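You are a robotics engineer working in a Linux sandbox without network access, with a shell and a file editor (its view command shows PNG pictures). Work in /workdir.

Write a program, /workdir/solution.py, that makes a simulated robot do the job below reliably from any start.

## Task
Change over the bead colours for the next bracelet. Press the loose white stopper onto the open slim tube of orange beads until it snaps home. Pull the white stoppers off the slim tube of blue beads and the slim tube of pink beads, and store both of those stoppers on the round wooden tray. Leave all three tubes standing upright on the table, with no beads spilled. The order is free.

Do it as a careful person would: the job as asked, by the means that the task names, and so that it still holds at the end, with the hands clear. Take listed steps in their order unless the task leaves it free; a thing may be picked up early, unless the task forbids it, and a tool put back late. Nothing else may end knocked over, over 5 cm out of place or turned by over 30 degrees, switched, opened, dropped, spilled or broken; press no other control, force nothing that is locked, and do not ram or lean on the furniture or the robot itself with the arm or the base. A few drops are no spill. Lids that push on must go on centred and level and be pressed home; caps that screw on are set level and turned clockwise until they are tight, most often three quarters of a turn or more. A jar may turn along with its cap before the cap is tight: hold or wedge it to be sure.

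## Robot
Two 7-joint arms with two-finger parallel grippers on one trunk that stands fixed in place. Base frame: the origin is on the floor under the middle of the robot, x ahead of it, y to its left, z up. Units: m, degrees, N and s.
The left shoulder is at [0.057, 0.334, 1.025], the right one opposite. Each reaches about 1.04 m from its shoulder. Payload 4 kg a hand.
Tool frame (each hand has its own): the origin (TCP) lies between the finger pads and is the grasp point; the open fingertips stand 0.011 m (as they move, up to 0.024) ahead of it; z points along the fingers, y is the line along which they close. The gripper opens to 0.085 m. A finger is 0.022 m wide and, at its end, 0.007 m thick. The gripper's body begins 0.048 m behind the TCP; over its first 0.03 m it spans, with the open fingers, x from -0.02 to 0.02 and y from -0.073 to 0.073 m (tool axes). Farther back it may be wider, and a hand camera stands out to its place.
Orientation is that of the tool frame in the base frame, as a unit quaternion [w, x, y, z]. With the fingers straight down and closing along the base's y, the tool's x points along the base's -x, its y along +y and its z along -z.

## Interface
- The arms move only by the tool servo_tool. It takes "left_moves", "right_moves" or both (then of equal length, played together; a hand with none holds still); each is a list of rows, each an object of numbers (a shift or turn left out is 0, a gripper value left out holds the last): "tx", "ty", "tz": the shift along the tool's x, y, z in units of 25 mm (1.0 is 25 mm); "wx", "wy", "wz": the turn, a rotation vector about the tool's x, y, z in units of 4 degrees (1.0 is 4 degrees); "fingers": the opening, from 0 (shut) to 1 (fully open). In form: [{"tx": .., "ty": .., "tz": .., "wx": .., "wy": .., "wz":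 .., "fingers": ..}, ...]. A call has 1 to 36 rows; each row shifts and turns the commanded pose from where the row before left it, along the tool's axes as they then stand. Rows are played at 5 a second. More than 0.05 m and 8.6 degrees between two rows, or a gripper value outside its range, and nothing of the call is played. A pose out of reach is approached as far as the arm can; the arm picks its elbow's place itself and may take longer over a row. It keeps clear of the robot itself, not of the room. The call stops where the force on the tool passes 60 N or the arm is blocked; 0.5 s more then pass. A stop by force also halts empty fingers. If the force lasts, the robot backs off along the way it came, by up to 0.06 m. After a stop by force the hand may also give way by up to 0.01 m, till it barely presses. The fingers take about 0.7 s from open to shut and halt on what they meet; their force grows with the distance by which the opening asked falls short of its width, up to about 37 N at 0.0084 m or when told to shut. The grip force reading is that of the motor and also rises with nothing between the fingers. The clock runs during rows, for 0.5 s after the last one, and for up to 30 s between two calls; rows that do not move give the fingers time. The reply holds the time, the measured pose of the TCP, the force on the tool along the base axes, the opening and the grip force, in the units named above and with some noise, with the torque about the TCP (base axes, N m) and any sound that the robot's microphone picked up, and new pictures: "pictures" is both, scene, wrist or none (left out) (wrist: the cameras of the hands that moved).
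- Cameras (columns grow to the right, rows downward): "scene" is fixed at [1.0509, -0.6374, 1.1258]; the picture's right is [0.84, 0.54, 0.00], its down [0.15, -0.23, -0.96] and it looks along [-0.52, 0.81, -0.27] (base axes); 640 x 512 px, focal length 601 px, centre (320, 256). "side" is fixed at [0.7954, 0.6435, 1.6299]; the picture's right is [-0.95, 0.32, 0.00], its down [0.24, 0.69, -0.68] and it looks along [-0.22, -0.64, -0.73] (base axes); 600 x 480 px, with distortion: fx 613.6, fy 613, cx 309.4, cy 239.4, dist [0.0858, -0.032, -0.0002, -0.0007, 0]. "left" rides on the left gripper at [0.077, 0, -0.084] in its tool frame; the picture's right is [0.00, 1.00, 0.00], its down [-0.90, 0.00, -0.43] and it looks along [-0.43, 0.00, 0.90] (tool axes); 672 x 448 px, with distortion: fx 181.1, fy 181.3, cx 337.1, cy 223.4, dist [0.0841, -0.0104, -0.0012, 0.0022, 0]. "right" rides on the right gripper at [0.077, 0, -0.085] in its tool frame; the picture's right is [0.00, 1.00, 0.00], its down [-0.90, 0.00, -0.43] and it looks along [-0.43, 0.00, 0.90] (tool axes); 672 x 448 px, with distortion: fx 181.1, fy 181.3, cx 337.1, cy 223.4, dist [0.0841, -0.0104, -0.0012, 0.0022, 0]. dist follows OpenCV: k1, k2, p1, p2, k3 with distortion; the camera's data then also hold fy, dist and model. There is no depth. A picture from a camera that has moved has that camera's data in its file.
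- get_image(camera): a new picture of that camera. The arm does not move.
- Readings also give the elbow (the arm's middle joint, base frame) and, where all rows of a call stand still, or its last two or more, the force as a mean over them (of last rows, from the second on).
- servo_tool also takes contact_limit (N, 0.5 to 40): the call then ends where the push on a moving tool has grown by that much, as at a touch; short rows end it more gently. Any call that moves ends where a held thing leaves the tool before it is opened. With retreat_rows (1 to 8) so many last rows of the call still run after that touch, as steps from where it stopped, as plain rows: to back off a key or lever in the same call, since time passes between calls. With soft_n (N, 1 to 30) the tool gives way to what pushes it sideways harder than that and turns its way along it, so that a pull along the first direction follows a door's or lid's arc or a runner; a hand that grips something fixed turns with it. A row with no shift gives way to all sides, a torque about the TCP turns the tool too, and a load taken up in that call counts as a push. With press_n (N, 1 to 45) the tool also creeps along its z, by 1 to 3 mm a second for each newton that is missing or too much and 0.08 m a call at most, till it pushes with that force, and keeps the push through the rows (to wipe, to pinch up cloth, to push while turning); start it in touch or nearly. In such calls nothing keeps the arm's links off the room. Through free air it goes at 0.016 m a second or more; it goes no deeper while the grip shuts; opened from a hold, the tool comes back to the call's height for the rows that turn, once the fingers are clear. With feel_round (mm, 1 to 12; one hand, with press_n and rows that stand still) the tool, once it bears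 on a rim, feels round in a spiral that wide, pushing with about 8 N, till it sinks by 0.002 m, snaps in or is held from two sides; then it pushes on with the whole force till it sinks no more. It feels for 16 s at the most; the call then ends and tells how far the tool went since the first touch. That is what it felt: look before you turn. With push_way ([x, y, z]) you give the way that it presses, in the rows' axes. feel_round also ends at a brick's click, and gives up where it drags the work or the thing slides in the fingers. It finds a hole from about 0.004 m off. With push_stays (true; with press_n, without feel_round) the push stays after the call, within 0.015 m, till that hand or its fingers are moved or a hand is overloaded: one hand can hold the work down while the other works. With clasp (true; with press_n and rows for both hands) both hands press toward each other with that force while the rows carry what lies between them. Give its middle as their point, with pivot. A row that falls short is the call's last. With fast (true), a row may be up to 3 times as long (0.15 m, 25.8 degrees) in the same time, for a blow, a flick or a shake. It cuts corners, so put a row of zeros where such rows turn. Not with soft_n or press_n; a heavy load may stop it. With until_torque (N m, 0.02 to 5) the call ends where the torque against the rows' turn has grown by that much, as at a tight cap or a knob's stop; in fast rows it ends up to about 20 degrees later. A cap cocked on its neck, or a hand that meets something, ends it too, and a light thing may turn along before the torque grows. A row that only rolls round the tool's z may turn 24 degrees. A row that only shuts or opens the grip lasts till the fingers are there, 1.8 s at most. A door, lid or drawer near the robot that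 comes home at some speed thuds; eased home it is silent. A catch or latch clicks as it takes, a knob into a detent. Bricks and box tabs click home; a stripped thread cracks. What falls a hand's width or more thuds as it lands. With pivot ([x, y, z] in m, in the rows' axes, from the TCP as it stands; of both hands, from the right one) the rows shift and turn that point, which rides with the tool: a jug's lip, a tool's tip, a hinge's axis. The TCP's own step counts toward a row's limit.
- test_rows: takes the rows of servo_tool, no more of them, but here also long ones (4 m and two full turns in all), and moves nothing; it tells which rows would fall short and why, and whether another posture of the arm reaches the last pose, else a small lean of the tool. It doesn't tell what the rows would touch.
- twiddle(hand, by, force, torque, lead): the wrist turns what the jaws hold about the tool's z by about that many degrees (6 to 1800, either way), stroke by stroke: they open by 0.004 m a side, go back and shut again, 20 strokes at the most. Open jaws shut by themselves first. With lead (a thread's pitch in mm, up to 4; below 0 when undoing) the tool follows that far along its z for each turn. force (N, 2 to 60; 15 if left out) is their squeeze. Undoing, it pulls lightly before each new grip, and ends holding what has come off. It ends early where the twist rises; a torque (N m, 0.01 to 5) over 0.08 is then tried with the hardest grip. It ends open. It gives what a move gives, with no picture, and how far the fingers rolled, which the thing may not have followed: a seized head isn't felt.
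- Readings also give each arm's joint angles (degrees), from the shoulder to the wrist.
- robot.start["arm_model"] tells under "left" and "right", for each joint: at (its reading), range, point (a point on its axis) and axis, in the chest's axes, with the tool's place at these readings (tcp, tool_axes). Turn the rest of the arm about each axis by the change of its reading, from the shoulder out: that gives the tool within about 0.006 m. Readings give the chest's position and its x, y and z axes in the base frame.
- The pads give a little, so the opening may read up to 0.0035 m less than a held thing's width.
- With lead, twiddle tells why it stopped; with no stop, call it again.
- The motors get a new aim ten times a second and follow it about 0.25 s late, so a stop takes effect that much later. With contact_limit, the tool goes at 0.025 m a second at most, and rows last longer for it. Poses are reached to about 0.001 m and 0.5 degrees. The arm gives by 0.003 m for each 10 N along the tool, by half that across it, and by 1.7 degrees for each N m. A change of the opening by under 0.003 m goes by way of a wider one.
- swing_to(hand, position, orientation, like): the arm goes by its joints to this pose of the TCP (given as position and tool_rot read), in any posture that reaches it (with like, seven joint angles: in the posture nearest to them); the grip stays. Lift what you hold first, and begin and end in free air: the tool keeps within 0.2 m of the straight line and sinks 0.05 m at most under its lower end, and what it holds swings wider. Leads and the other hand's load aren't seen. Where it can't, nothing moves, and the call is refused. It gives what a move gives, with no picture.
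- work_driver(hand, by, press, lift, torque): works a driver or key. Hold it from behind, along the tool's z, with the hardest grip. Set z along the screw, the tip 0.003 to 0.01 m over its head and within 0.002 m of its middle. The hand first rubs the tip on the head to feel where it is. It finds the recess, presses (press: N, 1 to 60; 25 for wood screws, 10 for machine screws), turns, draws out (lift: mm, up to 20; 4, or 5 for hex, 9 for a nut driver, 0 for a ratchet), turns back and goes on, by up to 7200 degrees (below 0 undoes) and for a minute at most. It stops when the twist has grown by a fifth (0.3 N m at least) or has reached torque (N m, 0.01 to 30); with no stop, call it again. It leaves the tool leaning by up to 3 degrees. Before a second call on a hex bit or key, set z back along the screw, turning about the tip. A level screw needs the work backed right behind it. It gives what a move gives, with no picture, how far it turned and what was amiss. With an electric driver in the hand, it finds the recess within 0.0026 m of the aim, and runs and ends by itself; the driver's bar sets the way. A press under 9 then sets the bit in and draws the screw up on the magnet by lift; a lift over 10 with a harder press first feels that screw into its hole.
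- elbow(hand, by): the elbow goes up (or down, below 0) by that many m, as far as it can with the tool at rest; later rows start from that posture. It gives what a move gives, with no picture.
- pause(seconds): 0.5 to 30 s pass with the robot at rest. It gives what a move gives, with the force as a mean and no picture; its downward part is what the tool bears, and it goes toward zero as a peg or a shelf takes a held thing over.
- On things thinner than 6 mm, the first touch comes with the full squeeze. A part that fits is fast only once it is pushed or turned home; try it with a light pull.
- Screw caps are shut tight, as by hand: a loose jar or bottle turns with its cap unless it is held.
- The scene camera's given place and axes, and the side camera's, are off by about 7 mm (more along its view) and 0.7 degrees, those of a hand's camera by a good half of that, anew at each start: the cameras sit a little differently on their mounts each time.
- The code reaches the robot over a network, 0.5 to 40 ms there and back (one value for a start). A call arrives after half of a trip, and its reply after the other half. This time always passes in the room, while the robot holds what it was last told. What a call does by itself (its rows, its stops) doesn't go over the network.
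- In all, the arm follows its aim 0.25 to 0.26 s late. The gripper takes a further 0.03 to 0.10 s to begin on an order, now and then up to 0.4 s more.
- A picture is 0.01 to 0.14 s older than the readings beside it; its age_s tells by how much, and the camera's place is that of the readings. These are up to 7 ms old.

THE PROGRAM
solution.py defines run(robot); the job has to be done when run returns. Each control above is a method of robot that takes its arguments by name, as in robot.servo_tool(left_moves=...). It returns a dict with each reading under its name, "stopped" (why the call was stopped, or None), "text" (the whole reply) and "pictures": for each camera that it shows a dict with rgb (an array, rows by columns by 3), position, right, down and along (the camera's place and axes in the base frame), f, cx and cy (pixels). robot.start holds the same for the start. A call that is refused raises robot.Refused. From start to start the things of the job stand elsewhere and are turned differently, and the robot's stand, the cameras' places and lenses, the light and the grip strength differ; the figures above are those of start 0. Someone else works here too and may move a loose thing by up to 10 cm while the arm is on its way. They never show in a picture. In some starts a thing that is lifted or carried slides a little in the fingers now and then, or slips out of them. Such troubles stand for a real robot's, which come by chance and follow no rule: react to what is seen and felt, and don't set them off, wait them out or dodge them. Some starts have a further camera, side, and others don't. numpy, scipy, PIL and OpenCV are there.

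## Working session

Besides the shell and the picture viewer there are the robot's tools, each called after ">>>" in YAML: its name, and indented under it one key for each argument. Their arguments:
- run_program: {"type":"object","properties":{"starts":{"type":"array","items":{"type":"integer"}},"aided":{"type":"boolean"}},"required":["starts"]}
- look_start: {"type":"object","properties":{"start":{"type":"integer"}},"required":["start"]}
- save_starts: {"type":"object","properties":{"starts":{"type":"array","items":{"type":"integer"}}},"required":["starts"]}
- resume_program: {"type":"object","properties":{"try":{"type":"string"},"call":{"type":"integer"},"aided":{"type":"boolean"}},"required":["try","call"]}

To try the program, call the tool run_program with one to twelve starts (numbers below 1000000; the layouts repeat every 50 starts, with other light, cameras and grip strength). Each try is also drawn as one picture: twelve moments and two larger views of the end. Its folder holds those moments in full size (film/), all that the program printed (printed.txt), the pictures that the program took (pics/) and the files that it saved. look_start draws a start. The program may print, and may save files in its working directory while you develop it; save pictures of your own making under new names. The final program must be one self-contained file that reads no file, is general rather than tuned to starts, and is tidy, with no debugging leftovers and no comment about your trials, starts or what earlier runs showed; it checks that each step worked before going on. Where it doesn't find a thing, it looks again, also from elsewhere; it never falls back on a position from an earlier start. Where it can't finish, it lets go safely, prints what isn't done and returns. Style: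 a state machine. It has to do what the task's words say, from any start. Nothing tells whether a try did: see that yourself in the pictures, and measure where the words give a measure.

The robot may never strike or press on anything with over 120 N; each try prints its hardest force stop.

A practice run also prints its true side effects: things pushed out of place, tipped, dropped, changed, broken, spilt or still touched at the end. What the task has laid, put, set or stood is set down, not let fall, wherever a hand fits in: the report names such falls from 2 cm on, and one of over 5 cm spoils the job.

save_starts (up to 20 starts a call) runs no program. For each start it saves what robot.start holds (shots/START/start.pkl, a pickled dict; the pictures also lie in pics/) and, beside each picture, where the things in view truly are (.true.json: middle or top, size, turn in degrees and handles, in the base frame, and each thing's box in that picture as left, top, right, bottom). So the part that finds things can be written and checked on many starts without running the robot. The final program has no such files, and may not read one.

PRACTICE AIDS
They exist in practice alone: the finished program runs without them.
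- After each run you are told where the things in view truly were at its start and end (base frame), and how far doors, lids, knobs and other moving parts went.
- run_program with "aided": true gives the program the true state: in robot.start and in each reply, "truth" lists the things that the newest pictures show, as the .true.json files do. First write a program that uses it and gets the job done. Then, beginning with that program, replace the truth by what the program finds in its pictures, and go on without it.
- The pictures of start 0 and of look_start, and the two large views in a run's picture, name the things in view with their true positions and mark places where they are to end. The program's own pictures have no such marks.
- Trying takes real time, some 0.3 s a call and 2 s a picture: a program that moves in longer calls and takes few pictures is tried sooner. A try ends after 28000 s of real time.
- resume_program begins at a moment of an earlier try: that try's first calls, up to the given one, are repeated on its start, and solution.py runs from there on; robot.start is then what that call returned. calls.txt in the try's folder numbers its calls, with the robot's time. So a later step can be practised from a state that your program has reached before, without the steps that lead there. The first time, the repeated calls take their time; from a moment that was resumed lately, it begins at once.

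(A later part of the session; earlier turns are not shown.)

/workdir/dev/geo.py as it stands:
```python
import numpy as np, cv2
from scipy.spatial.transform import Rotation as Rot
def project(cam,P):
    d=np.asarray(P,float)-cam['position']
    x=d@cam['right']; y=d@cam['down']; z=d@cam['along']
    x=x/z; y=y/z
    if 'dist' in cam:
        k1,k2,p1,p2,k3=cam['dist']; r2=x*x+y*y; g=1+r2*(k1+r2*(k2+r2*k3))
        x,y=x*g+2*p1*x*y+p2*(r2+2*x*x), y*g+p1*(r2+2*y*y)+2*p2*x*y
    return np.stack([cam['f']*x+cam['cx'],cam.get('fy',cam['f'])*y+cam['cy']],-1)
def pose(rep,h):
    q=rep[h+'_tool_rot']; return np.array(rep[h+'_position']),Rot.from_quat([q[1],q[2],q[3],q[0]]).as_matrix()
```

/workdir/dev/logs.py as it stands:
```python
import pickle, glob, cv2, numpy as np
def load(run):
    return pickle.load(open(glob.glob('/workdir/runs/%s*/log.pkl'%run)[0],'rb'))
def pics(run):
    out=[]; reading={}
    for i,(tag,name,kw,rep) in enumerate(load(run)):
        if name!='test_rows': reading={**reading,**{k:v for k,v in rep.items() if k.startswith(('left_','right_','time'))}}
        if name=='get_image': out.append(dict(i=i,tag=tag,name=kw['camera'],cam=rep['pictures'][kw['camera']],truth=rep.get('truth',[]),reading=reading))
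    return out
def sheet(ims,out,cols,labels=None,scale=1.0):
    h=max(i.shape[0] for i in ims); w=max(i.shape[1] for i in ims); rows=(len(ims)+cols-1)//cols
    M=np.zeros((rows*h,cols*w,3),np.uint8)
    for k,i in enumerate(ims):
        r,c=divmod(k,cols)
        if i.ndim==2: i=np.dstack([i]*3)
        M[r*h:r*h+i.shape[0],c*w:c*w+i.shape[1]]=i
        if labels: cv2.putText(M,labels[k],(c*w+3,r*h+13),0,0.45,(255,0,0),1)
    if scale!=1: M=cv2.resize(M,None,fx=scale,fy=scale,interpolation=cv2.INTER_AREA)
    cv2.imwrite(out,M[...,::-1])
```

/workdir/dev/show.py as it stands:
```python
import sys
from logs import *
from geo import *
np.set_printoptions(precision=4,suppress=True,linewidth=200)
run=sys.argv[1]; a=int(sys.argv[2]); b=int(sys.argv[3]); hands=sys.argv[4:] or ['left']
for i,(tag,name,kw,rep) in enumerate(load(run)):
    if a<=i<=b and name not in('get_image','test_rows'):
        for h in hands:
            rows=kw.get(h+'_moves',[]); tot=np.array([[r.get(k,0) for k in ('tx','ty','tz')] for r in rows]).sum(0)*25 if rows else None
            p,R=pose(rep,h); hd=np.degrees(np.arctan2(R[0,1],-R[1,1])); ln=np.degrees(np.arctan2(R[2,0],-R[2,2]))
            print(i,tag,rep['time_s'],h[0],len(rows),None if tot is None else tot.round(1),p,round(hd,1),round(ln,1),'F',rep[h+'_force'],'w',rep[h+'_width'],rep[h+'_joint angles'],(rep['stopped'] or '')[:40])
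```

>>> run_program:
  starts: [3,4,5,6,8,9,11,12,26,31,39,19]
  aided: true

```text
start 3: the program ran to its end; ended at 259 s after 196 calls; force stops 0; side effects: none; picture: runs/010_start3/film.png
truly, at the start (base frame, m): seed bead tube middle [0.902, -0.14, 0.8], turned -60.0 degrees; seed bead tube middle [0.617, -0.03, 0.8], turned -165.0 degrees; round wooden tray middle [0.884, 0.031, 0.766], turned -150.0 degrees; seed bead tube middle [0.679, 0.342, 0.8], turned 43.0 degrees; bead tube stopper middle [0.617, -0.03, 0.842], turned -165.0 degrees; bead tube stopper middle [0.679, 0.342, 0.842], turned 43.0 degrees; bead tube stopper middle [0.67, -0.12, 0.767], turned -90.0 degrees
truly, at the end (base frame, m): seed bead tube middle [0.867, -0.163, 0.8], turned -56.0 degrees; seed bead tube middle [0.616, -0.03, 0.8], turned -164.0 degrees; round wooden tray middle [0.885, 0.031, 0.766], turned -150.0 degrees; seed bead tube middle [0.679, 0.342, 0.8], turned 43.0 degrees; bead tube stopper middle [0.867, -0.163, 0.842], turned -160.0 degrees; tool drawer middle [0.739, 0.32, 0.641], slid to 0.0 (shut 0.0, open 0.32); resin pendant middle [0.853, 0.306, 0.763], turned -60.0 degrees
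truly, parts that move: tool drawer slides from 0 (shut) to 320 (open) mm: 0 at the start, 0 to 0 on the way, 0 at the end; round nose pliers handle turns from 0 (shut) to 13 (open) degrees: -0 at the start, -0 to -0 on the way, -0 at the end; spinner switch turns from -20 (shut) to 20 (open) degrees: -20 at the start, -20 to -20 on the way, -20 at the end
HOLD: out of reach
The job is done.
258.6 wake survey find shift survey inspect pick recover survey lay_down find shift survey inspect pick hold press hold pull store hold pull store check

start 4: the program ran to its end; ended at 169 s after 123 calls; force stops 0; side effects: none; picture: runs/010_start4/film.png
truly, at the start (base frame, m): seed bead tube middle [0.761, -0.07, 0.8], turned -52.0 degrees; seed bead tube middle [0.649, 0.128, 0.8], turned -123.0 degrees; round wooden tray middle [0.884, 0.081, 0.766], turned -150.0 degrees; seed bead tube middle [0.726, 0.325, 0.8], turned 67.0 degrees; bead tube stopper middle [0.649, 0.128, 0.842], turned -123.0 degrees; bead tube stopper middle [0.726, 0.325, 0.842], turned 67.0 degrees; bead tube stopper middle [0.67, -0.07, 0.767], turned -90.0 degrees
truly, at the end (base frame, m): seed bead tube middle [0.762, -0.07, 0.8], turned -52.0 degrees; seed bead tube middle [0.65, 0.128, 0.8], turned -124.0 degrees; round wooden tray middle [0.884, 0.081, 0.766], turned -150.0 degrees; seed bead tube middle [0.727, 0.325, 0.8], turned 68.0 degrees; bead tube stopper middle [0.762, -0.07, 0.842], turned -91.0 degrees; glue tube cap middle [0.828, 0.091, 0.77], turned -48.0 degrees; long beading needle middle [0.851, 0.064, 0.826], turned -153.0 degrees; long beading needle middle [0.852, 0.064, 0.826], turned -153.0 degrees; tool drawer middle [0.739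, 0.37, 0.641], slid to 0.0 (shut 0.0, open 0.32); long beading needle middle [0.852, 0.063, 0.827], turned -152.0 degrees; long beading needle middle [0.855, 0.062, 0.827], turned -153.0 degrees; resin pendant middle [0.853, 0.356, 0.763], turned -60.0 degrees; polished cabochon stone middle [0.825, -0.42, 0.765], turned -90.0 degrees
truly, parts that move: tool drawer slides from 0 (shut) to 320 (open) mm: 0 at the start, 0 to 0 on the way, 0 at the end; round nose pliers handle turns from 0 (shut) to 13 (open) degrees: -0 at the start, -0 to -0 on the way, -0 at the end; spinner switch turns from -20 (shut) to 20 (open) degrees: -20 at the start, -20 to -20 on the way, -20 at the end
The job is done.
168.8 wake survey find inspect pick hold press hold pull store hold pull store check

start 5: the program ran to its end; ended at 159 s after 120 calls; force stops 0; side effects: none; picture: runs/010_start5/film.png
truly, at the start (base frame, m): seed bead tube middle [0.689, -0.398, 0.8], turned -124.0 degrees; seed bead tube middle [0.694, 0.141, 0.8], turned -157.0 degrees; round wooden tray middle [0.834, -0.019, 0.766], turned -150.0 degrees; seed bead tube middle [0.544, -0.003, 0.8], turned -75.0 degrees; bead tube stopper middle [0.544, -0.003, 0.842], turned -75.0 degrees; bead tube stopper middle [0.694, 0.141, 0.842], turned -157.0 degrees
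truly, at the end (base frame, m): seed bead tube middle [0.689, -0.398, 0.8], turned -125.0 degrees; seed bead tube middle [0.693, 0.141, 0.8], turned -158.0 degrees; round wooden tray middle [0.834, -0.019, 0.766], turned -150.0 degrees; seed bead tube middle [0.543, -0.002, 0.8], turned -75.0 degrees; bead tube stopper middle [0.689, -0.398, 0.842], turned -108.0 degrees; resin pendant middle [0.803, 0.256, 0.763], turned -60.0 degrees; resin pendant middle [0.815, 0.302, 0.763], turned -85.0 degrees; resin pendant middle [0.803, 0.349, 0.763], turned -110.0 degrees; long beading needle middle [0.801, -0.036, 0.826], turned -153.0 degrees; long beading needle middle [0.802, -0.037, 0.827], turned -152.0 degrees; long beading needle middle [0.802, -0.036, 0.826], turned -153.0 degrees; long beading needle middle [0.805, -0.038, 0.827], turned -153.0 degrees; small flowered vase middle [0.799, -0.047, 0.789], turned -150.0 degrees; glue tube cap middle [0.778, -0.009, 0.77], turned -48.0 degrees; glue tube cap middle [0.795, -0.015, 0.77], turned -48.0 degrees; round nose pliers handle middle [0.858, 0.171, 0.764], turned to -0.0 degrees (shut 0.0, open 13.0)
truly, parts that move: tool drawer slides from 0 (shut) to 320 (open) mm: 0 at the start, 0 to 0 on the way, 0 at the end; round nose pliers handle turns from 0 (shut) to 13 (open) degrees: -0 at the start, -0 to -0 on the way, -0 at the end
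The job is done.
158.6 wake survey find inspect pick hold press hold pull store hold pull store check

start 6: the program crashed; ended at 101 s after 86 calls; force stops 0; side effects: none; picture: runs/010_start6/film.png
truly, at the start (base frame, m): seed bead tube middle [0.581, -0.053, 0.8], turned -57.0 degrees; seed bead tube middle [0.626, 0.231, 0.8], turned 77.0 degrees; round wooden tray middle [0.834, 0.081, 0.766], turned -150.0 degrees; seed bead tube middle [0.555, 0.19, 0.8], turned -64.0 degrees; bead tube stopper middle [0.555, 0.19, 0.842], turned -64.0 degrees; bead tube stopper middle [0.626, 0.231, 0.842], turned 77.0 degrees; bead tube stopper middle [0.62, -0.07, 0.767], turned -90.0 degrees; long beading needle middle [0.802, 0.063, 0.827], turned -152.0 degrees; long beading needle middle [0.801, 0.064, 0.826], turned -153.0 degrees; long beading needle middle [0.802, 0.064, 0.826], turned -153.0 degrees; long beading needle middle [0.805, 0.062, 0.827], turned -153.0 degrees; resin pendant middle [0.803, 0.356, 0.763], turned -60.0 degrees; glue tube cap middle [0.778, 0.091, 0.77], turned -48.0 degrees; small flowered vase middle [0.799, 0.053, 0.789], turned -150.0 degrees; polished cabochon stone middle [0.775, -0.42, 0.765], turned -90.0 degrees; small glue tube middle [0.807, 0.116, 0.771], turned -48.0 degrees
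truly, at the end (base frame, m): seed bead tube middle [0.581, -0.053, 0.8], turned -57.0 degrees; seed bead tube middle [0.626, 0.231, 0.8], turned 77.0 degrees; round wooden tray middle [0.834, 0.081, 0.766], turned -150.0 degrees; seed bead tube middle [0.555, 0.19, 0.8], turned -64.0 degrees; bead tube stopper middle [0.555, 0.19, 0.842], turned -64.0 degrees; bead tube stopper middle [0.626, 0.231, 0.842], turned 77.0 degrees; bead tube stopper middle [0.548, 0.154, 0.77], turned -130.0 degrees; glue tube cap middle [0.778, 0.091, 0.77], turned -48.0 degrees; long beading needle middle [0.801, 0.064, 0.826], turned -153.0 degrees; long beading needle middle [0.802, 0.064, 0.826], turned -153.0 degrees; long beading needle middle [0.802, 0.063, 0.827], turned -152.0 degrees; resin pendant middle [0.803, 0.356, 0.763], turned -60.0 degrees; long beading needle middle [0.805, 0.062, 0.827], turned -153.0 degrees; polished cabochon stone middle [0.775, -0.42, 0.765], turned -90.0 degrees; small glue tube middle [0.807, 0.116, 0.771], turned -48.0 degrees; glue tube cap middle [0.795, 0.085, 0.77], turned -48.0 degrees
truly, parts that move: tool drawer slides from 0 (shut) to 320 (open) mm: 0 at the start, 0 to 0 on the way, 0 at the end
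HOLD: stopped in row 5 (left hand): the held thing left the tool; the commanded pose is now the measured one
WITHDRAW: stopped in row 5 (left hand): the held thing left the tool; the commanded pose is now the measured one
101.2 wake survey find inspect pick lay_down find inspect pick recover survey find inspect pick recover survey find
Traceback (most recent call last):
  File "solution.py", line 1533, in run
    job.run()
    ~~~~~~~^^
  File "solution.py", line 1045, in run
    state = getattr(self, state.name.lower())()
  File "solution.py", line 1509, in g
    r = f()
  File "solution.py", line 1112, in choose
    return self.plan_grasp()
           ~~~~~~~~~~~~~~~^^
  File "solution.py", line 1131, in plan_grasp
    swings = [full] * (tilt > 90) + [half] * (tilt < 180)
             ~~~~~~~^~~~~~~~~~~~~
TypeError: can't multiply sequence by non-int of type 'numpy.bool'

start 8: the program crashed; ended at 78 s after 58 calls; force stops 0; side effects: none; picture: runs/010_start8/film.png
truly, at the start (base frame, m): seed bead tube middle [0.776, -0.24, 0.8], turned 12.0 degrees; seed bead tube middle [0.695, 0.178, 0.8], turned 53.0 degrees; round wooden tray middle [0.884, 0.031, 0.766], turned -150.0 degrees; seed bead tube middle [0.655, 0.353, 0.8], turned 35.0 degrees; bead tube stopper middle [0.655, 0.353, 0.842], turned 35.0 degrees; bead tube stopper middle [0.695, 0.178, 0.842], turned 53.0 degrees
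truly, at the end (base frame, m): seed bead tube middle [0.776, -0.24, 0.8], turned 11.0 degrees; seed bead tube middle [0.695, 0.178, 0.8], turned 53.0 degrees; round wooden tray middle [0.884, 0.031, 0.766], turned -150.0 degrees; seed bead tube middle [0.655, 0.353, 0.8], turned 35.0 degrees; bead tube stopper middle [0.695, 0.178, 0.842], turned 53.0 degrees; bead tube stopper middle [0.776, -0.24, 0.843], turned -104.0 degrees; bead tube stopper middle [0.655, 0.353, 0.842], turned 35.0 degrees; long beading needle middle [0.851, 0.014, 0.826], turned -153.0 degrees; long beading needle middle [0.852, 0.014, 0.826], turned -153.0 degrees; long beading needle middle [0.852, 0.013, 0.827], turned -152.0 degrees; long beading needle middle [0.855, 0.012, 0.827], turned -153.0 degrees; glue tube cap middle [0.828, 0.041, 0.77], turned -48.0 degrees; small glue tube middle [0.857, 0.066, 0.771], turned -48.0 degrees; glue tube cap middle [0.845, 0.035, 0.77], turned -48.0 degrees; small glue tube middle [0.873, 0.06, 0.769], turned -48.0 degrees; resin pendant middle [0.853, 0.306, 0.763], turned -60.0 degrees
truly, parts that move: tool drawer slides from 0 (shut) to 320 (open) mm: 0 at the start, 0 to 0 on the way, 0 at the end; round nose pliers handle turns from 0 (shut) to 13 (open) degrees: -0 at the start, -0 to -0 on the way, -0 at the end
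PRESS: stopped in row 2 (left hand): the held thing left the tool; the commanded pose is now the measured one
77.5 wake survey find inspect pick hold recover survey find
Traceback (most recent call last):
  File "solution.py", line 1533, in run
    job.run()
    ~~~~~~~^^
  File "solution.py", line 1045, in run
    state = getattr(self, state.name.lower())()
  File "solution.py", line 1509, in g
    r = f()
  File "solution.py", line 1112, in choose
    return self.plan_grasp()
           ~~~~~~~~~~~~~~~^^
  File "solution.py", line 1131, in plan_grasp
    swings = [full] * (tilt > 90) + [half] * (tilt < 180)
             ~~~~~~~^~~~~~~~~~~~~
TypeError: can't multiply sequence by non-int of type 'numpy.bool'

start 9: the program ran to its end; ended at 187 s after 142 calls; force stops 0; side effects: none; picture: runs/010_start9/film.png
truly, at the start (base frame, m): seed bead tube middle [0.552, -0.014, 0.8], turned -96.0 degrees; seed bead tube middle [0.523, 0.15, 0.8], turned -149.0 degrees; round wooden tray middle [0.834, 0.031, 0.766], turned -150.0 degrees; seed bead tube middle [0.495, 0.293, 0.8], turned 83.0 degrees; bead tube stopper middle [0.495, 0.293, 0.842], turned 83.0 degrees; bead tube stopper middle [0.62, -0.12, 0.767], turned -90.0 degrees; bead tube stopper middle [0.523, 0.15, 0.842], turned -149.0 degrees; long beading needle middle [0.801, 0.014, 0.826], turned -153.0 degrees; long beading needle middle [0.802, 0.013, 0.827], turned -152.0 degrees; long beading needle middle [0.802, 0.014, 0.826], turned -153.0 degrees; long beading needle middle [0.805, 0.012, 0.827], turned -153.0 degrees
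truly, at the end (base frame, m): seed bead tube middle [0.55, -0.014, 0.8], turned -95.0 degrees; seed bead tube middle [0.521, 0.15, 0.8], turned -151.0 degrees; round wooden tray middle [0.834, 0.031, 0.766], turned -150.0 degrees; seed bead tube middle [0.495, 0.294, 0.8], turned 83.0 degrees; bead tube stopper middle [0.55, -0.014, 0.842], turned 164.0 degrees; resin pendant middle [0.803, 0.306, 0.763], turned -60.0 degrees; resin pendant middle [0.815, 0.352, 0.763], turned -85.0 degrees; glue tube cap middle [0.778, 0.041, 0.77], turned -48.0 degrees; resin pendant middle [0.803, 0.399, 0.763], turned -110.0 degrees; long beading needle middle [0.801, 0.014, 0.826], turned -153.0 degrees; long beading needle middle [0.802, 0.014, 0.826], turned -153.0 degrees; long beading needle middle [0.803, 0.013, 0.827], turned -152.0 degrees; small glue tube middle [0.807, 0.066, 0.771], turned -48.0 degrees; long beading needle middle [0.805, 0.012, 0.827], turned -153.0 degrees; glue tube cap middle [0.795, 0.035, 0.77], turned -48.0 degrees; polished cabochon stone middle [0.775, -0.47, 0.765], turned -90.0 degrees
truly, parts that move: tool drawer slides from 0 (shut) to 320 (open) mm: 0 at the start, 0 to 0 on the way, 0 at the end; round nose pliers handle turns from 0 (shut) to 13 (open) degrees: -0 at the start, -0 to -0 on the way, -0 at the end
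HOLD: stopped in row 4 (left hand): the held thing left the tool; the commanded pose is now the measured one
The job is done.
186.5 wake survey find inspect pick recover survey find inspect pick hold press hold pull store hold pull store check

start 11: the program ran to its end; ended at 181 s after 136 calls; force stops 0; side effects: none; picture: runs/010_start11/film.png
truly, at the start (base frame, m): seed bead tube middle [0.621, -0.156, 0.8], turned -6.0 degrees; seed bead tube middle [0.736, -0.116, 0.8], turned 55.0 degrees; round wooden tray middle [0.834, 0.031, 0.766], turned -150.0 degrees; seed bead tube middle [0.603, 0.023, 0.8], turned -81.0 degrees; bead tube stopper middle [0.603, 0.023, 0.842], turned -81.0 degrees; bead tube stopper middle [0.62, -0.12, 0.767], turned -90.0 degrees; bead tube stopper middle [0.736, -0.116, 0.842], turned 55.0 degrees; polished cabochon stone middle [0.775, -0.47, 0.765], turned -90.0 degrees; long beading needle middle [0.801, 0.014, 0.826], turned -153.0 degrees; long beading needle middle [0.802, 0.014, 0.826], turned -153.0 degrees; long beading needle middle [0.802, 0.013, 0.827], turned -152.0 degrees; round medallion blank middle [0.77, -0.555, 0.762], turned -90.0 degrees; polished cabochon stone middle [0.8, -0.51, 0.765], turned -90.0 degrees; long beading needle middle [0.805, 0.012, 0.827], turned -153.0 degrees; glue tube cap middle [0.778, 0.041, 0.77], turned -48.0 degrees
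truly, at the end (base frame, m): seed bead tube middle [0.62, -0.156, 0.8], turned -5.0 degrees; seed bead tube middle [0.736, -0.116, 0.8], turned 55.0 degrees; round wooden tray middle [0.834, 0.031, 0.766], turned -150.0 degrees; seed bead tube middle [0.604, 0.024, 0.8], turned -78.0 degrees; bead tube stopper middle [0.62, -0.156, 0.842], turned 153.0 degrees; resin pendant middle [0.803, 0.306, 0.763], turned -60.0 degrees; resin pendant middle [0.815, 0.352, 0.763], turned -85.0 degrees; glue tube cap middle [0.778, 0.041, 0.77], turned -48.0 degrees; resin pendant middle [0.803, 0.399, 0.763], turned -110.0 degrees; long beading needle middle [0.801, 0.014, 0.826], turned -153.0 degrees; long beading needle middle [0.802, 0.014, 0.826], turned -153.0 degrees; long beading needle middle [0.802, 0.013, 0.827], turned -152.0 degrees; small glue tube middle [0.807, 0.066, 0.771], turned -48.0 degrees; long beading needle middle [0.805, 0.012, 0.827], turned -153.0 degrees; glue tube cap middle [0.795, 0.035, 0.77], turned -48.0 degrees; polished cabochon stone middle [0.775, -0.47, 0.765], turned -90.0 degrees
truly, parts that move: tool drawer slides from 0 (shut) to 320 (open) mm: 0 at the start, 0 to 0 on the way, 0 at the end; round nose pliers handle turns from 0 (shut) to 13 (open) degrees: -0 at the start, -0 to -0 on the way, -0 at the end
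The job is done.
180.9 wake survey find inspect pick lay_down find inspect pick hold press hold pull store hold pull store check

start 12: the program ran to its end; ended at 175 s after 134 calls; force stops 0; side effects: none; picture: runs/010_start12/film.png
truly, at the start (base frame, m): seed bead tube middle [0.579, -0.189, 0.8], turned 118.0 degrees; seed bead tube middle [0.652, 0.104, 0.8], turned -135.0 degrees; round wooden tray middle [0.784, 0.031, 0.766], turned -150.0 degrees; seed bead tube middle [0.749, 0.178, 0.8], turned 106.0 degrees; bead tube stopper middle [0.652, 0.104, 0.842], turned -135.0 degrees; bead tube stopper middle [0.749, 0.178, 0.842], turned 106.0 degrees; bead tube stopper middle [0.57, -0.12, 0.767], turned -90.0 degrees; resin pendant middle [0.753, 0.306, 0.763], turned -60.0 degrees; resin pendant middle [0.765, 0.352, 0.763], turned -85.0 degrees; long beading needle middle [0.751, 0.014, 0.826], turned -153.0 degrees; long beading needle middle [0.752, 0.014, 0.826], turned -153.0 degrees; long beading needle middle [0.752, 0.013, 0.827], turned -152.0 degrees; resin pendant middle [0.753, 0.399, 0.763], turned -110.0 degrees; glue tube cap middle [0.728, 0.041, 0.77], turned -48.0 degrees; long beading needle middle [0.755, 0.012, 0.827], turned -153.0 degrees; small glue tube middle [0.757, 0.066, 0.771], turned -48.0 degrees
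truly, at the end (base frame, m): seed bead tube middle [0.58, -0.19, 0.8], turned 118.0 degrees; seed bead tube middle [0.653, 0.059, 0.8], turned -136.0 degrees; round wooden tray middle [0.784, 0.031, 0.766], turned -150.0 degrees; seed bead tube middle [0.749, 0.178, 0.8], turned 106.0 degrees; bead tube stopper middle [0.58, -0.19, 0.842], turned -111.0 degrees; resin pendant middle [0.753, 0.306, 0.763], turned -60.0 degrees; resin pendant middle [0.765, 0.352, 0.763], turned -85.0 degrees; glue tube cap middle [0.728, 0.041, 0.77], turned -48.0 degrees; resin pendant middle [0.753, 0.399, 0.763], turned -110.0 degrees; long beading needle middle [0.751, 0.014, 0.826], turned -153.0 degrees; long beading needle middle [0.752, 0.014, 0.826], turned -153.0 degrees; long beading needle middle [0.752, 0.013, 0.827], turned -152.0 degrees; small glue tube middle [0.757, 0.066, 0.771], turned -48.0 degrees; long beading needle middle [0.755, 0.012, 0.827], turned -153.0 degrees; round nose pliers handle middle [0.808, 0.221, 0.764], turned to -0.0 degrees (shut 0.0, open 13.0); glue tube cap middle [0.745, 0.035, 0.77], turned -48.0 degrees
truly, parts that move: tool drawer slides from 0 (shut) to 320 (open) mm: 0 at the start, 0 to 0 on the way, 0 at the end; round nose pliers handle turns from 0 (shut) to 13 (open) degrees: -0 at the start, -0 to -0 on the way, -0 at the end; spinner switch turns from -20 (shut) to 20 (open) degrees: -20 at the start, -20 to -20 on the way, -20 at the end
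The job is done.
175.2 wake survey find inspect pick hold press hold pull store shift survey hold pull store check

start 26: the program ran to its end; ended at 187 s after 136 calls; force stops 0; side effects: none; picture: runs/010_start26/film.png
truly, at the start (base frame, m): seed bead tube middle [0.881, -0.099, 0.8], turned 114.0 degrees; seed bead tube middle [0.593, 0.071, 0.8], turned -88.0 degrees; round wooden tray middle [0.884, 0.031, 0.766], turned -150.0 degrees; seed bead tube middle [0.569, 0.338, 0.8], turned -89.0 degrees; bead tube stopper middle [0.569, 0.338, 0.842], turned -89.0 degrees; bead tube stopper middle [0.593, 0.071, 0.842], turned -88.0 degrees
truly, at the end (base frame, m): seed bead tube middle [0.839, -0.119, 0.8], turned 113.0 degrees; seed bead tube middle [0.594, 0.07, 0.8], turned -89.0 degrees; round wooden tray middle [0.884, 0.031, 0.766], turned -150.0 degrees; seed bead tube middle [0.569, 0.338, 0.8], turned -90.0 degrees; bead tube stopper middle [0.839, -0.119, 0.842], turned -71.0 degrees; tool drawer middle [0.739, 0.32, 0.641], slid to 0.0 (shut 0.0, open 0.32); resin pendant middle [0.853, 0.306, 0.763], turned -60.0 degrees
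truly, parts that move: tool drawer slides from 0 (shut) to 320 (open) mm: 0 at the start, 0 to 0 on the way, 0 at the end; round nose pliers handle turns from 0 (shut) to 13 (open) degrees: -0 at the start, -0 to -0 on the way, -0 at the end; spinner switch turns from -20 (shut) to 20 (open) degrees: -20 at the start, -20 to -20 on the way, -20 at the end
The job is done.
186.8 wake survey find shift survey inspect pick hold press hold pull store hold pull store check

start 31: the program ran to its end; ended at 185 s after 134 calls; force stops 0; side effects: none; picture: runs/010_start31/film.png
truly, at the start (base frame, m): seed bead tube middle [0.799, -0.257, 0.8], turned -63.0 degrees; seed bead tube middle [0.904, -0.07, 0.8], turned 102.0 degrees; round wooden tray middle [0.884, 0.081, 0.766], turned -150.0 degrees; seed bead tube middle [0.76, 0.047, 0.8], turned 117.0 degrees; bead tube stopper middle [0.76, 0.047, 0.842], turned 117.0 degrees; bead tube stopper middle [0.67, -0.07, 0.767], turned -90.0 degrees; long beading needle middle [0.851, 0.064, 0.826], turned -153.0 degrees; long beading needle middle [0.852, 0.064, 0.826], turned -153.0 degrees; long beading needle middle [0.852, 0.063, 0.827], turned -152.0 degrees; long beading needle middle [0.855, 0.062, 0.827], turned -153.0 degrees; glue tube cap middle [0.828, 0.091, 0.77], turned -48.0 degrees; glue tube cap middle [0.845, 0.085, 0.77], turned -48.0 degrees; small flowered vase middle [0.849, 0.053, 0.789], turned -150.0 degrees; small glue tube middle [0.857, 0.116, 0.771], turned -48.0 degrees; small glue tube middle [0.873, 0.11, 0.769], turned -48.0 degrees
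truly, at the end (base frame, m): seed bead tube middle [0.799, -0.256, 0.8], turned -63.0 degrees; seed bead tube middle [0.842, -0.105, 0.8], turned 103.0 degrees; round wooden tray middle [0.884, 0.081, 0.766], turned -150.0 degrees; seed bead tube middle [0.757, 0.048, 0.8], turned 119.0 degrees; bead tube stopper middle [0.799, -0.256, 0.842], turned -100.0 degrees; glue tube cap middle [0.828, 0.091, 0.77], turned -48.0 degrees; long beading needle middle [0.851, 0.064, 0.826], turned -153.0 degrees; tool drawer middle [0.739, 0.37, 0.641], slid to 0.0 (shut 0.0, open 0.32); long beading needle middle [0.852, 0.064, 0.826], turned -153.0 degrees; long beading needle middle [0.852, 0.063, 0.827], turned -152.0 degrees; long beading needle middle [0.855, 0.062, 0.827], turned -153.0 degrees; resin pendant middle [0.853, 0.356, 0.763], turned -60.0 degrees; polished cabochon stone middle [0.825, -0.42, 0.765], turned -90.0 degrees
truly, parts that move: tool drawer slides from 0 (shut) to 320 (open) mm: 0 at the start, 0 to 0 on the way, 0 at the end; round nose pliers handle turns from 0 (shut) to 13 (open) degrees: -0 at the start, -0 to -0 on the way, -0 at the end
The job is done.
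184.8 wake survey find inspect pick hold press shift survey hold pull store hold pull store check

start 39: the program ran to its end; ended at 209 s after 156 calls; force stops 0; side effects: none; picture: runs/010_start39/film.png
truly, at the start (base frame, m): seed bead tube middle [0.567, -0.011, 0.8], turned 97.0 degrees; seed bead tube middle [0.688, 0.106, 0.8], turned 122.0 degrees; round wooden tray middle [0.884, 0.031, 0.766], turned -150.0 degrees; seed bead tube middle [0.639, 0.059, 0.8], turned 59.0 degrees; bead tube stopper middle [0.639, 0.059, 0.842], turned 59.0 degrees; bead tube stopper middle [0.688, 0.106, 0.842], turned 122.0 degrees; bead tube stopper middle [0.67, -0.12, 0.767], turned -90.0 degrees
truly, at the end (base frame, m): seed bead tube middle [0.553, -0.034, 0.8], turned 92.0 degrees; seed bead tube middle [0.687, 0.107, 0.8], turned 123.0 degrees; round wooden tray middle [0.884, 0.031, 0.766], turned -150.0 degrees; seed bead tube middle [0.612, 0.06, 0.8], turned 60.0 degrees; bead tube stopper middle [0.553, -0.034, 0.842], turned -86.0 degrees; resin pendant middle [0.853, 0.306, 0.763], turned -60.0 degrees
truly, parts that move: tool drawer slides from 0 (shut) to 320 (open) mm: 0 at the start, 0 to 0 on the way, 0 at the end; round nose pliers handle turns from 0 (shut) to 13 (open) degrees: -0 at the start, -0 to -0 on the way, -0 at the end
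The job is done.
208.8 wake survey find inspect pick hold press shift survey hold pull store shift survey hold pull store check

start 19: the program ran to its end; ended at 177 s after 129 calls; force stops 0; side effects: none; picture: runs/010_start19/film.png
truly, at the start (base frame, m): seed bead tube middle [0.609, -0.212, 0.8], turned 147.0 degrees; seed bead tube middle [0.635, -0.118, 0.8], turned -168.0 degrees; round wooden tray middle [0.834, 0.081, 0.766], turned -150.0 degrees; seed bead tube middle [0.755, 0.23, 0.8], turned -160.0 degrees; bead tube stopper middle [0.635, -0.118, 0.842], turned -168.0 degrees; bead tube stopper middle [0.62, -0.07, 0.767], turned -90.0 degrees; bead tube stopper middle [0.755, 0.23, 0.842], turned -160.0 degrees; polished cabochon stone middle [0.775, -0.42, 0.765], turned -90.0 degrees
truly, at the end (base frame, m): seed bead tube middle [0.609, -0.211, 0.8], turned 147.0 degrees; seed bead tube middle [0.635, -0.118, 0.8], turned -167.0 degrees; round wooden tray middle [0.834, 0.081, 0.766], turned -150.0 degrees; seed bead tube middle [0.755, 0.229, 0.8], turned -159.0 degrees; bead tube stopper middle [0.609, -0.211, 0.842], turned -50.0 degrees; glue tube cap middle [0.778, 0.091, 0.77], turned -48.0 degrees; long beading needle middle [0.801, 0.064, 0.826], turned -153.0 degrees; long beading needle middle [0.802, 0.064, 0.826], turned -153.0 degrees; long beading needle middle [0.802, 0.063, 0.827], turned -152.0 degrees; resin pendant middle [0.803, 0.356, 0.763], turned -60.0 degrees; long beading needle middle [0.805, 0.062, 0.827], turned -153.0 degrees; polished cabochon stone middle [0.775, -0.42, 0.765], turned -90.0 degrees; small glue tube middle [0.807, 0.116, 0.771], turned -48.0 degrees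; glue tube cap middle [0.795, 0.085, 0.77], turned -48.0 degrees; small flowered vase middle [0.799, 0.053, 0.789], turned -150.0 degrees; small glue tube middle [0.823, 0.11, 0.769], turned -48.0 degrees
truly, parts that move: tool drawer slides from 0 (shut) to 320 (open) mm: 0 at the start, 0 to 0 on the way, 0 at the end; round nose pliers handle turns from 0 (shut) to 13 (open) degrees: -0 at the start, -0 to -0 on the way, -0 at the end
The job is done.
176.6 wake survey find inspect pick hold press hold pull store hold pull store check
```

```bash
cd /workdir/runs; for s in 8 6; do echo == $s; cut -c1-200 010_start$s/notes.txt | tail -n +3; done; cd ../dev; python show.py 010_start8 30 45 | cut -c1-200
```

```text
== 8
11 19.2 find -> CHOOSE [ 0.673 -0.123] rest 0 0 margin 1.05 (cpu 2.9)
11 19.2 choose -> INSPECT Grasp(hand='left', heading=(-50.0), pick=55.0, put=55.0, z=0.7662) (cpu 0.1)
17 28.2 inspect -> PICK [ 0.6705 -0.1206] rest 0 0 margin 1.20 (cpu 0.7)
21 34.9 pick -> WITHDRAW Grip(hand='left', lean=(55.0), width=0.0196, level=True, head=([-0.009 , -0.    ,  0.0214])) (cpu 0.0)
22 36.7 choose -> HOLD Stance(hold=((70.0), 70.0), pinch=((-60.0), (55.0))) (cpu 0.0)
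31 46.8 hold -> PRESS [ 0.775  -0.2408] w 0.0183 (cpu 0.2)
32    48.0 ['stopped in row 2 (left hand): the held thing left the tool; the commanded pose i']
32   !! press stopped in row 2 (left hand): the held thing left the tool; the commanded pose is now the measured one
37 56.0 recover -> SURVEY  (cpu 0.0)
42 61.7 survey -> CHOOSE {'o': ([ 0.7764, -0.2411]), 'b': ([0.6955, 0.1769]), 'p': ([0.6551, 0.3522])} tray [0.884 0.031] vase [0.8564 0.0016] edge 0.520 (cpu 1.0)
59 77.5 find -> CHOOSE [ 1.036 -0.381] rest 47 168 margin 0.04 (cpu 9.9)
59   !! choose can't multiply sequence by non-int of type 'numpy.bool'
== 6
11 17.4 find -> CHOOSE [ 0.622 -0.072] rest 0 0 margin 0.67 (cpu 2.9)
11 17.4 choose -> INSPECT Grasp(hand='right', heading=(-20.0), pick=-10.0, put=-10.0, z=0.762) (cpu 0.2)
17 26.2 inspect -> PICK [ 0.6214 -0.0703] rest 0 0 margin 0.82 (cpu 0.7)
22 32.7 pick -> WITHDRAW Grip(hand='right', lean=(-10.0), width=0.0201, level=False, head=([-0.0068,  0.    ,  0.0187])) (cpu 0.0)
33 44.7 lay_down -> WITHDRAW  (cpu 0.2)
40 52.6 find -> CHOOSE [0.577 0.051] rest 0 0 margin 0.22 (cpu 3.1)
40 52.6 choose -> INSPECT Grasp(hand='left', heading=(-30.0), pick=55.0, put=55.0, z=0.7662) (cpu 0.1)
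46 60.0 inspect -> PICK [0.5752 0.0519] rest 0 0 margin 0.53 (cpu 0.7)
50 66.0 pick -> WITHDRAW Grip(hand='left', lean=(55.0), width=0.0194, level=True, head=([-0.0096, -0.    ,  0.0214])) (cpu 0.0)
51 67.7 choose -> HOLD Stance(hold=((70.0), 70.0), pinch=((-70.0), (55.0))) (cpu 0.0)
53    69.1 ['heard: thud', 'stopped in row 5 (left hand): the held thing left the tool; the commanded pose i']
53   !! hold stopped in row 5 (left hand): the held thing left the tool; the commanded pose is now the measured one
54 71.0 recover -> SURVEY  (cpu 0.0)
58 73.3 survey -> CHOOSE {'o': ([ 0.5838, -0.0522]), 'p': ([0.5564, 0.1898]), 'b': ([0.629 , 0.2316])} tray [0.8325 0.084 ] vase [0.809  0.0531] edge 0.478 (cpu 0.8)
62 75.0 find -> CHOOSE [0.61  0.039] rest 0 0 margin 0.34 (cpu 2.8)
62 75.0 choose -> INSPECT Grasp(hand='left', heading=(-40.0), pick=55.0, put=55.0, z=0.7662) (cpu 0.1)
69 83.3 inspect -> PICK [0.6085 0.0392] rest 0 0 margin 0.41 (cpu 0.6)
74 90.0 pick -> WITHDRAW Grip(hand='left', lean=(55.0), width=0.0193, level=True, head=([-0.0113, -0.    ,  0.0201])) (cpu 0.0)
75    91.3 ['heard: thud', 'stopped in row 5 (left hand): the held thing left the tool; the commanded pose i']
75   !! withdraw stopped in row 5 (left hand): the held thing left the tool; the commanded pose is now the measured one
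78 94.6 recover -> SURVEY  (cpu 0.0)
83 98.6 survey -> CHOOSE {'o': ([ 0.5838, -0.0523]), 'p': ([0.5569, 0.1893]), 'b': ([0.6289, 0.2309])} tray [0.8355 0.081 ] vase [0.8091 0.0529] edge 0.478 (cpu 0.9)
87 101.2 find -> CHOOSE [0.55  0.153] rest 94 137 margin 0.74 (cpu 3.1)
87   !! choose can't multiply sequence by non-int of type 'numpy.bool'
30 orange hold 46.8 l 0 None [ 0.7695 -0.23    0.8877] -59.8 55.0 F [1.2, 0.1, 0.8] w 0.0192 [17.4, 72.7, -42.6, 45.7, 13.9, 20.8, 33.9] 
31 orange press 48.0 l 2 [-11.3   0.7   7.5] [ 0.7685 -0.2304  0.8737] -59.8 55.0 F [0.8, -0.5, 0.1] w 0.0 [17.4, 73.8, -42.7, 46.2, 14.0, 19.5, 34.4] stopped in row 2 (left hand): the held t
32 orange recover 49.9 l 3 [0 0 0] [ 0.7685 -0.2303  0.8736] -59.8 55.0 F [0.9, -0.7, -0.3] w 0.0378 [17.3, 73.8, -42.7, 46.2, 14.0, 19.5, 34.4] 
33 orange recover 50.9 l 2 [11.9 -0.6 -7.5] [ 0.7695 -0.2313  0.8881] -59.8 55.0 F [-0.1, -0.3, 0.5] w 0.0378 [17.6, 72.7, -42.5, 45.5, 13.8, 20.9, 33.9] 
34 orange recover 52.6 l 0 None [ 0.7687 -0.2305  0.8874] -59.8 55.0 F [-0.3, 0.0, -0.4] w 0.0378 [17.5, 72.7, -42.5, 45.8, 13.8, 20.7, 33.9] 
35 orange recover 54.1 l 0 None [ 0.7687 -0.2305  0.8874] -59.9 55.0 F [0.0, 0.1, 0.0] w 0.0378 [17.5, 72.7, -42.5, 45.8, 13.8, 20.7, 33.9] 
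36 orange recover 56.0 l 7 [ 42.8  -0.  -30. ] [ 0.7687 -0.2306  0.94  ] -59.9 55.0 F [0.0, 0.9, 0.5] w 0.0378 [18.2, 68.7, -41.8, 43.7, 13.0, 25.6, 31.9] 
38 orange survey 60.2 l 14 [-318.2  -57.2 -452.4] [0.4725 0.241  0.9715] -42.1 48.1 F [0.6, -0.8, -1.1] w 0.0378 [-73.3, 34.7, -81.3, 134.3, 19.0, 2.8, 29.0] 
39 orange survey 61.7 l 1 [-1.9  2.4  0.1] [0.4691 0.2397 0.9701] -42.1 48.1 F [0.5, 0.2, -0.7] w 0.0378 [-73.4, 34.5, -81.4, 135.0, 19.0, 2.1, 29.0] 
43 orange find 63.6 l 2 [0. 0. 0.] [0.4691 0.2396 0.97  ] -42.1 48.1 F [0.4, -0.4, 0.0] w 0.0378 [-73.4, 34.5, -81.3, 135.0, 19.0, 2.1, 29.0] 
```

```bash
cd /workdir/runs; for s in 3; do echo == $s; cut -c1-260 010_start$s/notes.txt | head -32 | tail -n +2; done; grep -h "REFUSED\|  test" 010*/notes.txt 009*/notes.txt | cut -c1-200
```

```text
== 3
7 15.0 survey -> CHOOSE {'o': ([ 0.9038, -0.1406]), 'p': ([0.6808, 0.3421]), 'b': ([ 0.6179, -0.0312])} tray [0.881 0.031] vase [0.8564 0.0006] edge 0.520 (cpu 1.0)
11 17.0 find -> CHOOSE [ 0.673 -0.12 ] rest 0 0 margin 1.08 (cpu 2.7)
11 17.0 choose -> SHIFT Shift(colour='orange', hand='left', hold=((-10.0), 70.0), goal=([ 0.8913, -0.1623])) (cpu 0.6)
25 38.9 shift -> SURVEY  (cpu 0.2)
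30 43.3 survey -> CHOOSE {'o': ([ 0.8932, -0.1634]), 'p': ([0.6808, 0.3422]), 'b': ([ 0.6176, -0.0313])} tray [0.884  0.0295] vase [0.8569 0.0015] edge 0.520 (cpu 1.0)
30 43.3 choose -> INSPECT Grasp(hand='left', heading=(20.0), pick=55.0, put=55.0, z=0.7662) (cpu 0.0)
38 52.2 inspect -> PICK [ 0.6705 -0.1208] rest 0 0 margin 1.15 (cpu 0.7)
42 58.3 pick -> WITHDRAW Grip(hand='left', lean=(55.0), width=0.0196, level=True, head=([-0.0106,  0.    ,  0.0205])) (cpu 0.0)
43 60.0 choose -> HOLD Stance(hold=((60.0), 70.0), pinch=((-40.0), (55.0))) (cpu 0.0)
44    test left hand would fall short: row 20 (row 20: joint 7 at its end (1 is at the shoulder); short by 0.002 m and 12.0 degrees; another posture of the arm reaches the last pose)
45    REFUSED swing_to it found no way there; nothing moved
45    REFUSED swing_to it found no way there; nothing moved
46    test left hand would fall short: row 20 (row 20: joint 7 at its end (1 is at the shoulder); short by 0.002 m and 12.0 degrees; another posture of the arm reaches the last pose)
46   !! hold out of reach
46 61.4 recover -> SURVEY  (cpu 0.0)
51 66.8 survey -> CHOOSE {'o': ([ 0.8936, -0.1631]), 'p': ([0.6784, 0.3363]), 'b': ([ 0.6176, -0.0312])} tray [0.8795 0.034 ] vase [0.8546 0.0007] edge 0.520 (cpu 0.8)
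58    75.3 ['stopped in row 7 (left hand): the force on the tool changed by as much as was as']
59 77.0 lay_down -> WITHDRAW  (cpu 0.2)
66 82.5 find -> CHOOSE [0.622 0.072] rest 0 0 margin 0.29 (cpu 2.6)
66 82.5 choose -> SHIFT Shift(colour='orange', hand='left', hold=((-20.0), 62.0), goal=([ 0.8686, -0.1631])) (cpu 0.5)
81 105.2 shift -> SURVEY  (cpu 0.2)
86 110.9 survey -> CHOOSE {'o': ([ 0.87  , -0.1647]), 'p': ([0.6805, 0.3421]), 'b': ([ 0.6175, -0.0313])} tray [0.8825 0.031 ] vase [0.8562 0.0001] edge 0.520 (cpu 0.9)
86 110.9 choose -> INSPECT Grasp(hand='left', heading=(-50.0), pick=55.0, put=55.0, z=0.7662) (cpu 0.0)
93 117.5 inspect -> PICK [0.621 0.071] rest 0 0 margin 0.60 (cpu 0.7)
97 124.4 pick -> WITHDRAW Grip(hand='left', lean=(55.0), width=0.0198, level=True, head=([-0.0089,  0.    ,  0.0192])) (cpu 0.0)
99 126.8 choose -> HOLD Stance(hold=((60.0), 70.0), pinch=((-50.0), (55.0))) (cpu 0.0)
109 139.6 hold -> PRESS [ 0.8667 -0.1623] w 0.0182 (cpu 0.2)
112    149.8 ['the left tool went since the first touch: [0.0003, 0.0013, -0.0013]', 'heard: snap', 'stopped in row 6 (left hand): it sank and bears again, or is held from two sides']
114 152.6 press -> WITHDRAW  (cpu 0.0)
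118 159.5 choose -> HOLD Stance(hold=((60.0), 70.0), pinch=((-70.0), 45.0)) (cpu 0.1)
127 169.3 hold -> PULL [ 0.6163 -0.0302] w 0.0188 (cpu 0.2)
44    test left hand would fall short: row 20 (row 20: joint 7 at its end (1 is at the shoulder); short by 0.002 m and 12.0 degrees; another posture of the arm reaches the last pose)
45    REFUSED swing_to it found no way there; nothing moved
45    REFUSED swing_to it found no way there; nothing moved
46    test left hand would fall short: row 20 (row 20: joint 7 at its end (1 is at the shoulder); short by 0.002 m and 12.0 degrees; another posture of the arm reaches the last pose)
23    test left hand would fall short: row 16, 17, 19, 20, 21 (row 16: joint 7 at its end (1 is at the shoulder); short by 0.048 m and 1.0 degrees; another posture of the arm reaches the last pose)
24    REFUSED swing_to it found no way there; nothing moved
24    REFUSED swing_to it found no way there; nothing moved
25    test left hand would fall short: row 16, 17, 19, 20, 21 (row 16: joint 7 at its end (1 is at the shoulder); short by 0.049 m and 1.0 degrees; another posture of the arm reaches the last pose)
```

```bash
cd /workdir/dev; python - <<'E'
from logs import *
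from geo import *
np.set_printoptions(precision=3,suppress=True,linewidth=200)
L=load('010_start3'); m=L[0][3]['arm_model']
print(m['left'].keys() if isinstance(m['left'],dict) else type(m['left']))
for h in ('left','right'):
    js=m[h]['joints'] if 'joints' in m[h] else m[h]
    print(h,[j['range'] for j in js])
for r,a,b in (('010_start3',1,50),('009_start2',1,36)):
  last=None
  for i,(tag,name,kw,rep) in enumerate(load(r)):
    if a<=i<=b and name in('servo_tool','swing_to'):
        j=np.array(rep['left_joint angles']); p,R=pose(rep,'left'); hd=np.degrees(np.arctan2(R[0,1],-R[1,1])); ln=np.degrees(np.arctan2(R[2,0],-R[2,2]))
        if last is None or abs(j-last).max()>15: print(r,i,tag,p,round(hd),round(ln),j.round()); last=j
for h in ('left','right'):
  J=np.array([rep[h+'_joint angles'] for d in glob.glob('/workdir/runs/0[01][09]_*') for tag,name,kw,rep in load(d.split('/')[-1]+'/../'+d.split('/')[-1])[3:] if name=='servo_tool'])
  print(h,np.percentile(J,[0,5,50,95,100],axis=0).round())
E
```

```text
dict_keys(['at', 'range', 'point', 'axis', 'slides', 'tcp', 'tool_axes'])Traceback (most recent call last):
  File "<stdin>", line 8, in <module>
TypeError: string indices must be integers, not 'str'
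```

```bash
cd /workdir/dev; python - <<'E'
from logs import *
from geo import *
np.set_printoptions(precision=3,suppress=True,linewidth=200)
L=load('010_start3'); m=L[0][3]['arm_model']
for h in ('left','right'): print(h,np.array(m[h]['range']).round().tolist())
for r,a,b in (('010_start3',1,50),('009_start2',1,36)):
  last=None
  for i,(tag,name,kw,rep) in enumerate(load(r)):
    if a<=i<=b and name in('servo_tool','swing_to'):
        j=np.array(rep['left_joint angles']); p,R=pose(rep,'left'); hd=np.degrees(np.arctan2(R[0,1],-R[1,1])); ln=np.degrees(np.arctan2(R[2,0],-R[2,2]))
        if last is None or abs(j-last).max()>15: print(r,i,tag,p,round(hd),round(ln),j.round()); last=j
import pickle
logs=[pickle.load(open(f,'rb')) for f in glob.glob('/workdir/runs/009_*/log.pkl')+glob.glob('/workdir/runs/010_*/log.pkl')]
for h in ('left','right'):
  J=np.array([rep[h+'_joint angles'] for l in logs for tag,name,kw,rep in l[3:] if name=='servo_tool'])
  print(h,np.percentile(J,[0,5,50,95,100],axis=0).round())
  print(np.array([l[2][3][h+'_joint angles'] for l in logs]).round()[:8])
E
```

```text
left [[-175.0, 175.0], [-126.0, 126.0], [-175.0, 175.0], [2.0, 145.0], [-175.0, 175.0], [-117.0, 117.0], [-175.0, 175.0]]
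right [[-175.0, 175.0], [-126.0, 126.0], [-175.0, 175.0], [2.0, 145.0], [-175.0, 175.0], [-117.0, 117.0], [-175.0, 175.0]]
010_start3 1 orange wake [0.47 0.24 0.97] -42 48 [-73.  35. -81. 135.  22.   2.  26.]
010_start3 12 orange shift [ 0.805 -0.122  0.94 ] -10 70 [ 35.  60. -12.  68. -61. -38.  55.]
010_start3 15 orange shift [ 0.853 -0.132  0.816] -10 70 [ 35.  77. -10.  53. -56. -36.  50.]
010_start3 20 orange shift [ 0.879 -0.161  0.804] -10 70 [ 36.  85. -11.  35. -68. -32.  66.]
010_start3 24 orange shift [ 0.793 -0.143  0.94 ] -10 70 [ 38.  61. -12.  67. -64. -39.  57.]
010_start3 26 orange survey [0.469 0.241 0.968] -42 48 [-73.  35. -81. 135.  32.   2.  17.]
010_start3 31 orange inspect [ 0.659 -0.126  0.942] 20 55 [  51.   60.  -15.   52. -108.  -73.   76.]
010_start3 47 orange survey [0.622 0.241 0.972] -42 48 [-46.  37. -54. 109. -25.  14.  71.]
009_start2 1 orange wake [0.47 0.24 0.97] -42 48 [-73.  34. -81. 135.  20.   2.  28.]
009_start2 12 orange inspect [ 0.565 -0.172  0.94 ] 20 55 [  58.   60.  -20.   54. -106.  -82.   69.]
009_start2 26 orange survey [0.535 0.24  0.97 ] -42 48 [-61.  36. -70. 125.  -4.   5.  52.]
009_start2 30 orange hold [ 0.639 -0.348  0.941] -50 55 [ 54.  57.  11.  59. -39.  12.  32.]
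left [[-102.   10.  -97.   20. -108.  -88. -108.]
 [ -73.   34.  -88.   32.  -64.  -61.  -63.]
 [ -11.   60.  -47.   83.   14.   14.   45.]
 [  52.   87.   10.  135.  108.   61.   85.]
 [  73.   99.   63.  142.  141.   84.   96.]]
[[-73.  35. -81. 135.  21.   2.  28.]
 [-73.  35. -81. 135.  22.   3.  26.]
 [-73.  35. -81. 135.  18.   2.  30.]
 [-73.  34. -81. 135.  20.   2.  28.]
 [-73.  34. -81. 135.  20.   2.  28.]
 [-73.  34. -81. 135.  20.   3.  27.]
 [-73.  35. -81. 135.  25.   2.  22.]
 [-73.  34. -81. 135.  19.   2.  29.]]
right [[-102.   24. -110.   21.  -71.  -95.  -79.]
 [-102.   35.  -95.   44.  -24.  -65.   14.]
 [ -73.   54.  -86.  120.   26.   30.   41.]
 [  27.  103.  -31.  135.   47.   75.   87.]
 [  47.  111.  -14.  137.   74.  100.   95.]]
[[-73.  34. -81. 134.  20.   3.  28.]
 [-73.  34. -81. 135.  20.   2.  28.]
 [-73.  34. -81. 135.  21.   3.  27.]
 [-73.  34. -81. 135.  19.   2.  29.]
 [-73.  35. -82. 134.  32.   3.  16.]
 [-73.  34. -81. 135.  18.   2.  30.]
 [-73.  35. -81. 135.  20.   2.  28.]
 [-73.  34. -81. 135.  21.   3.  27.]]
```

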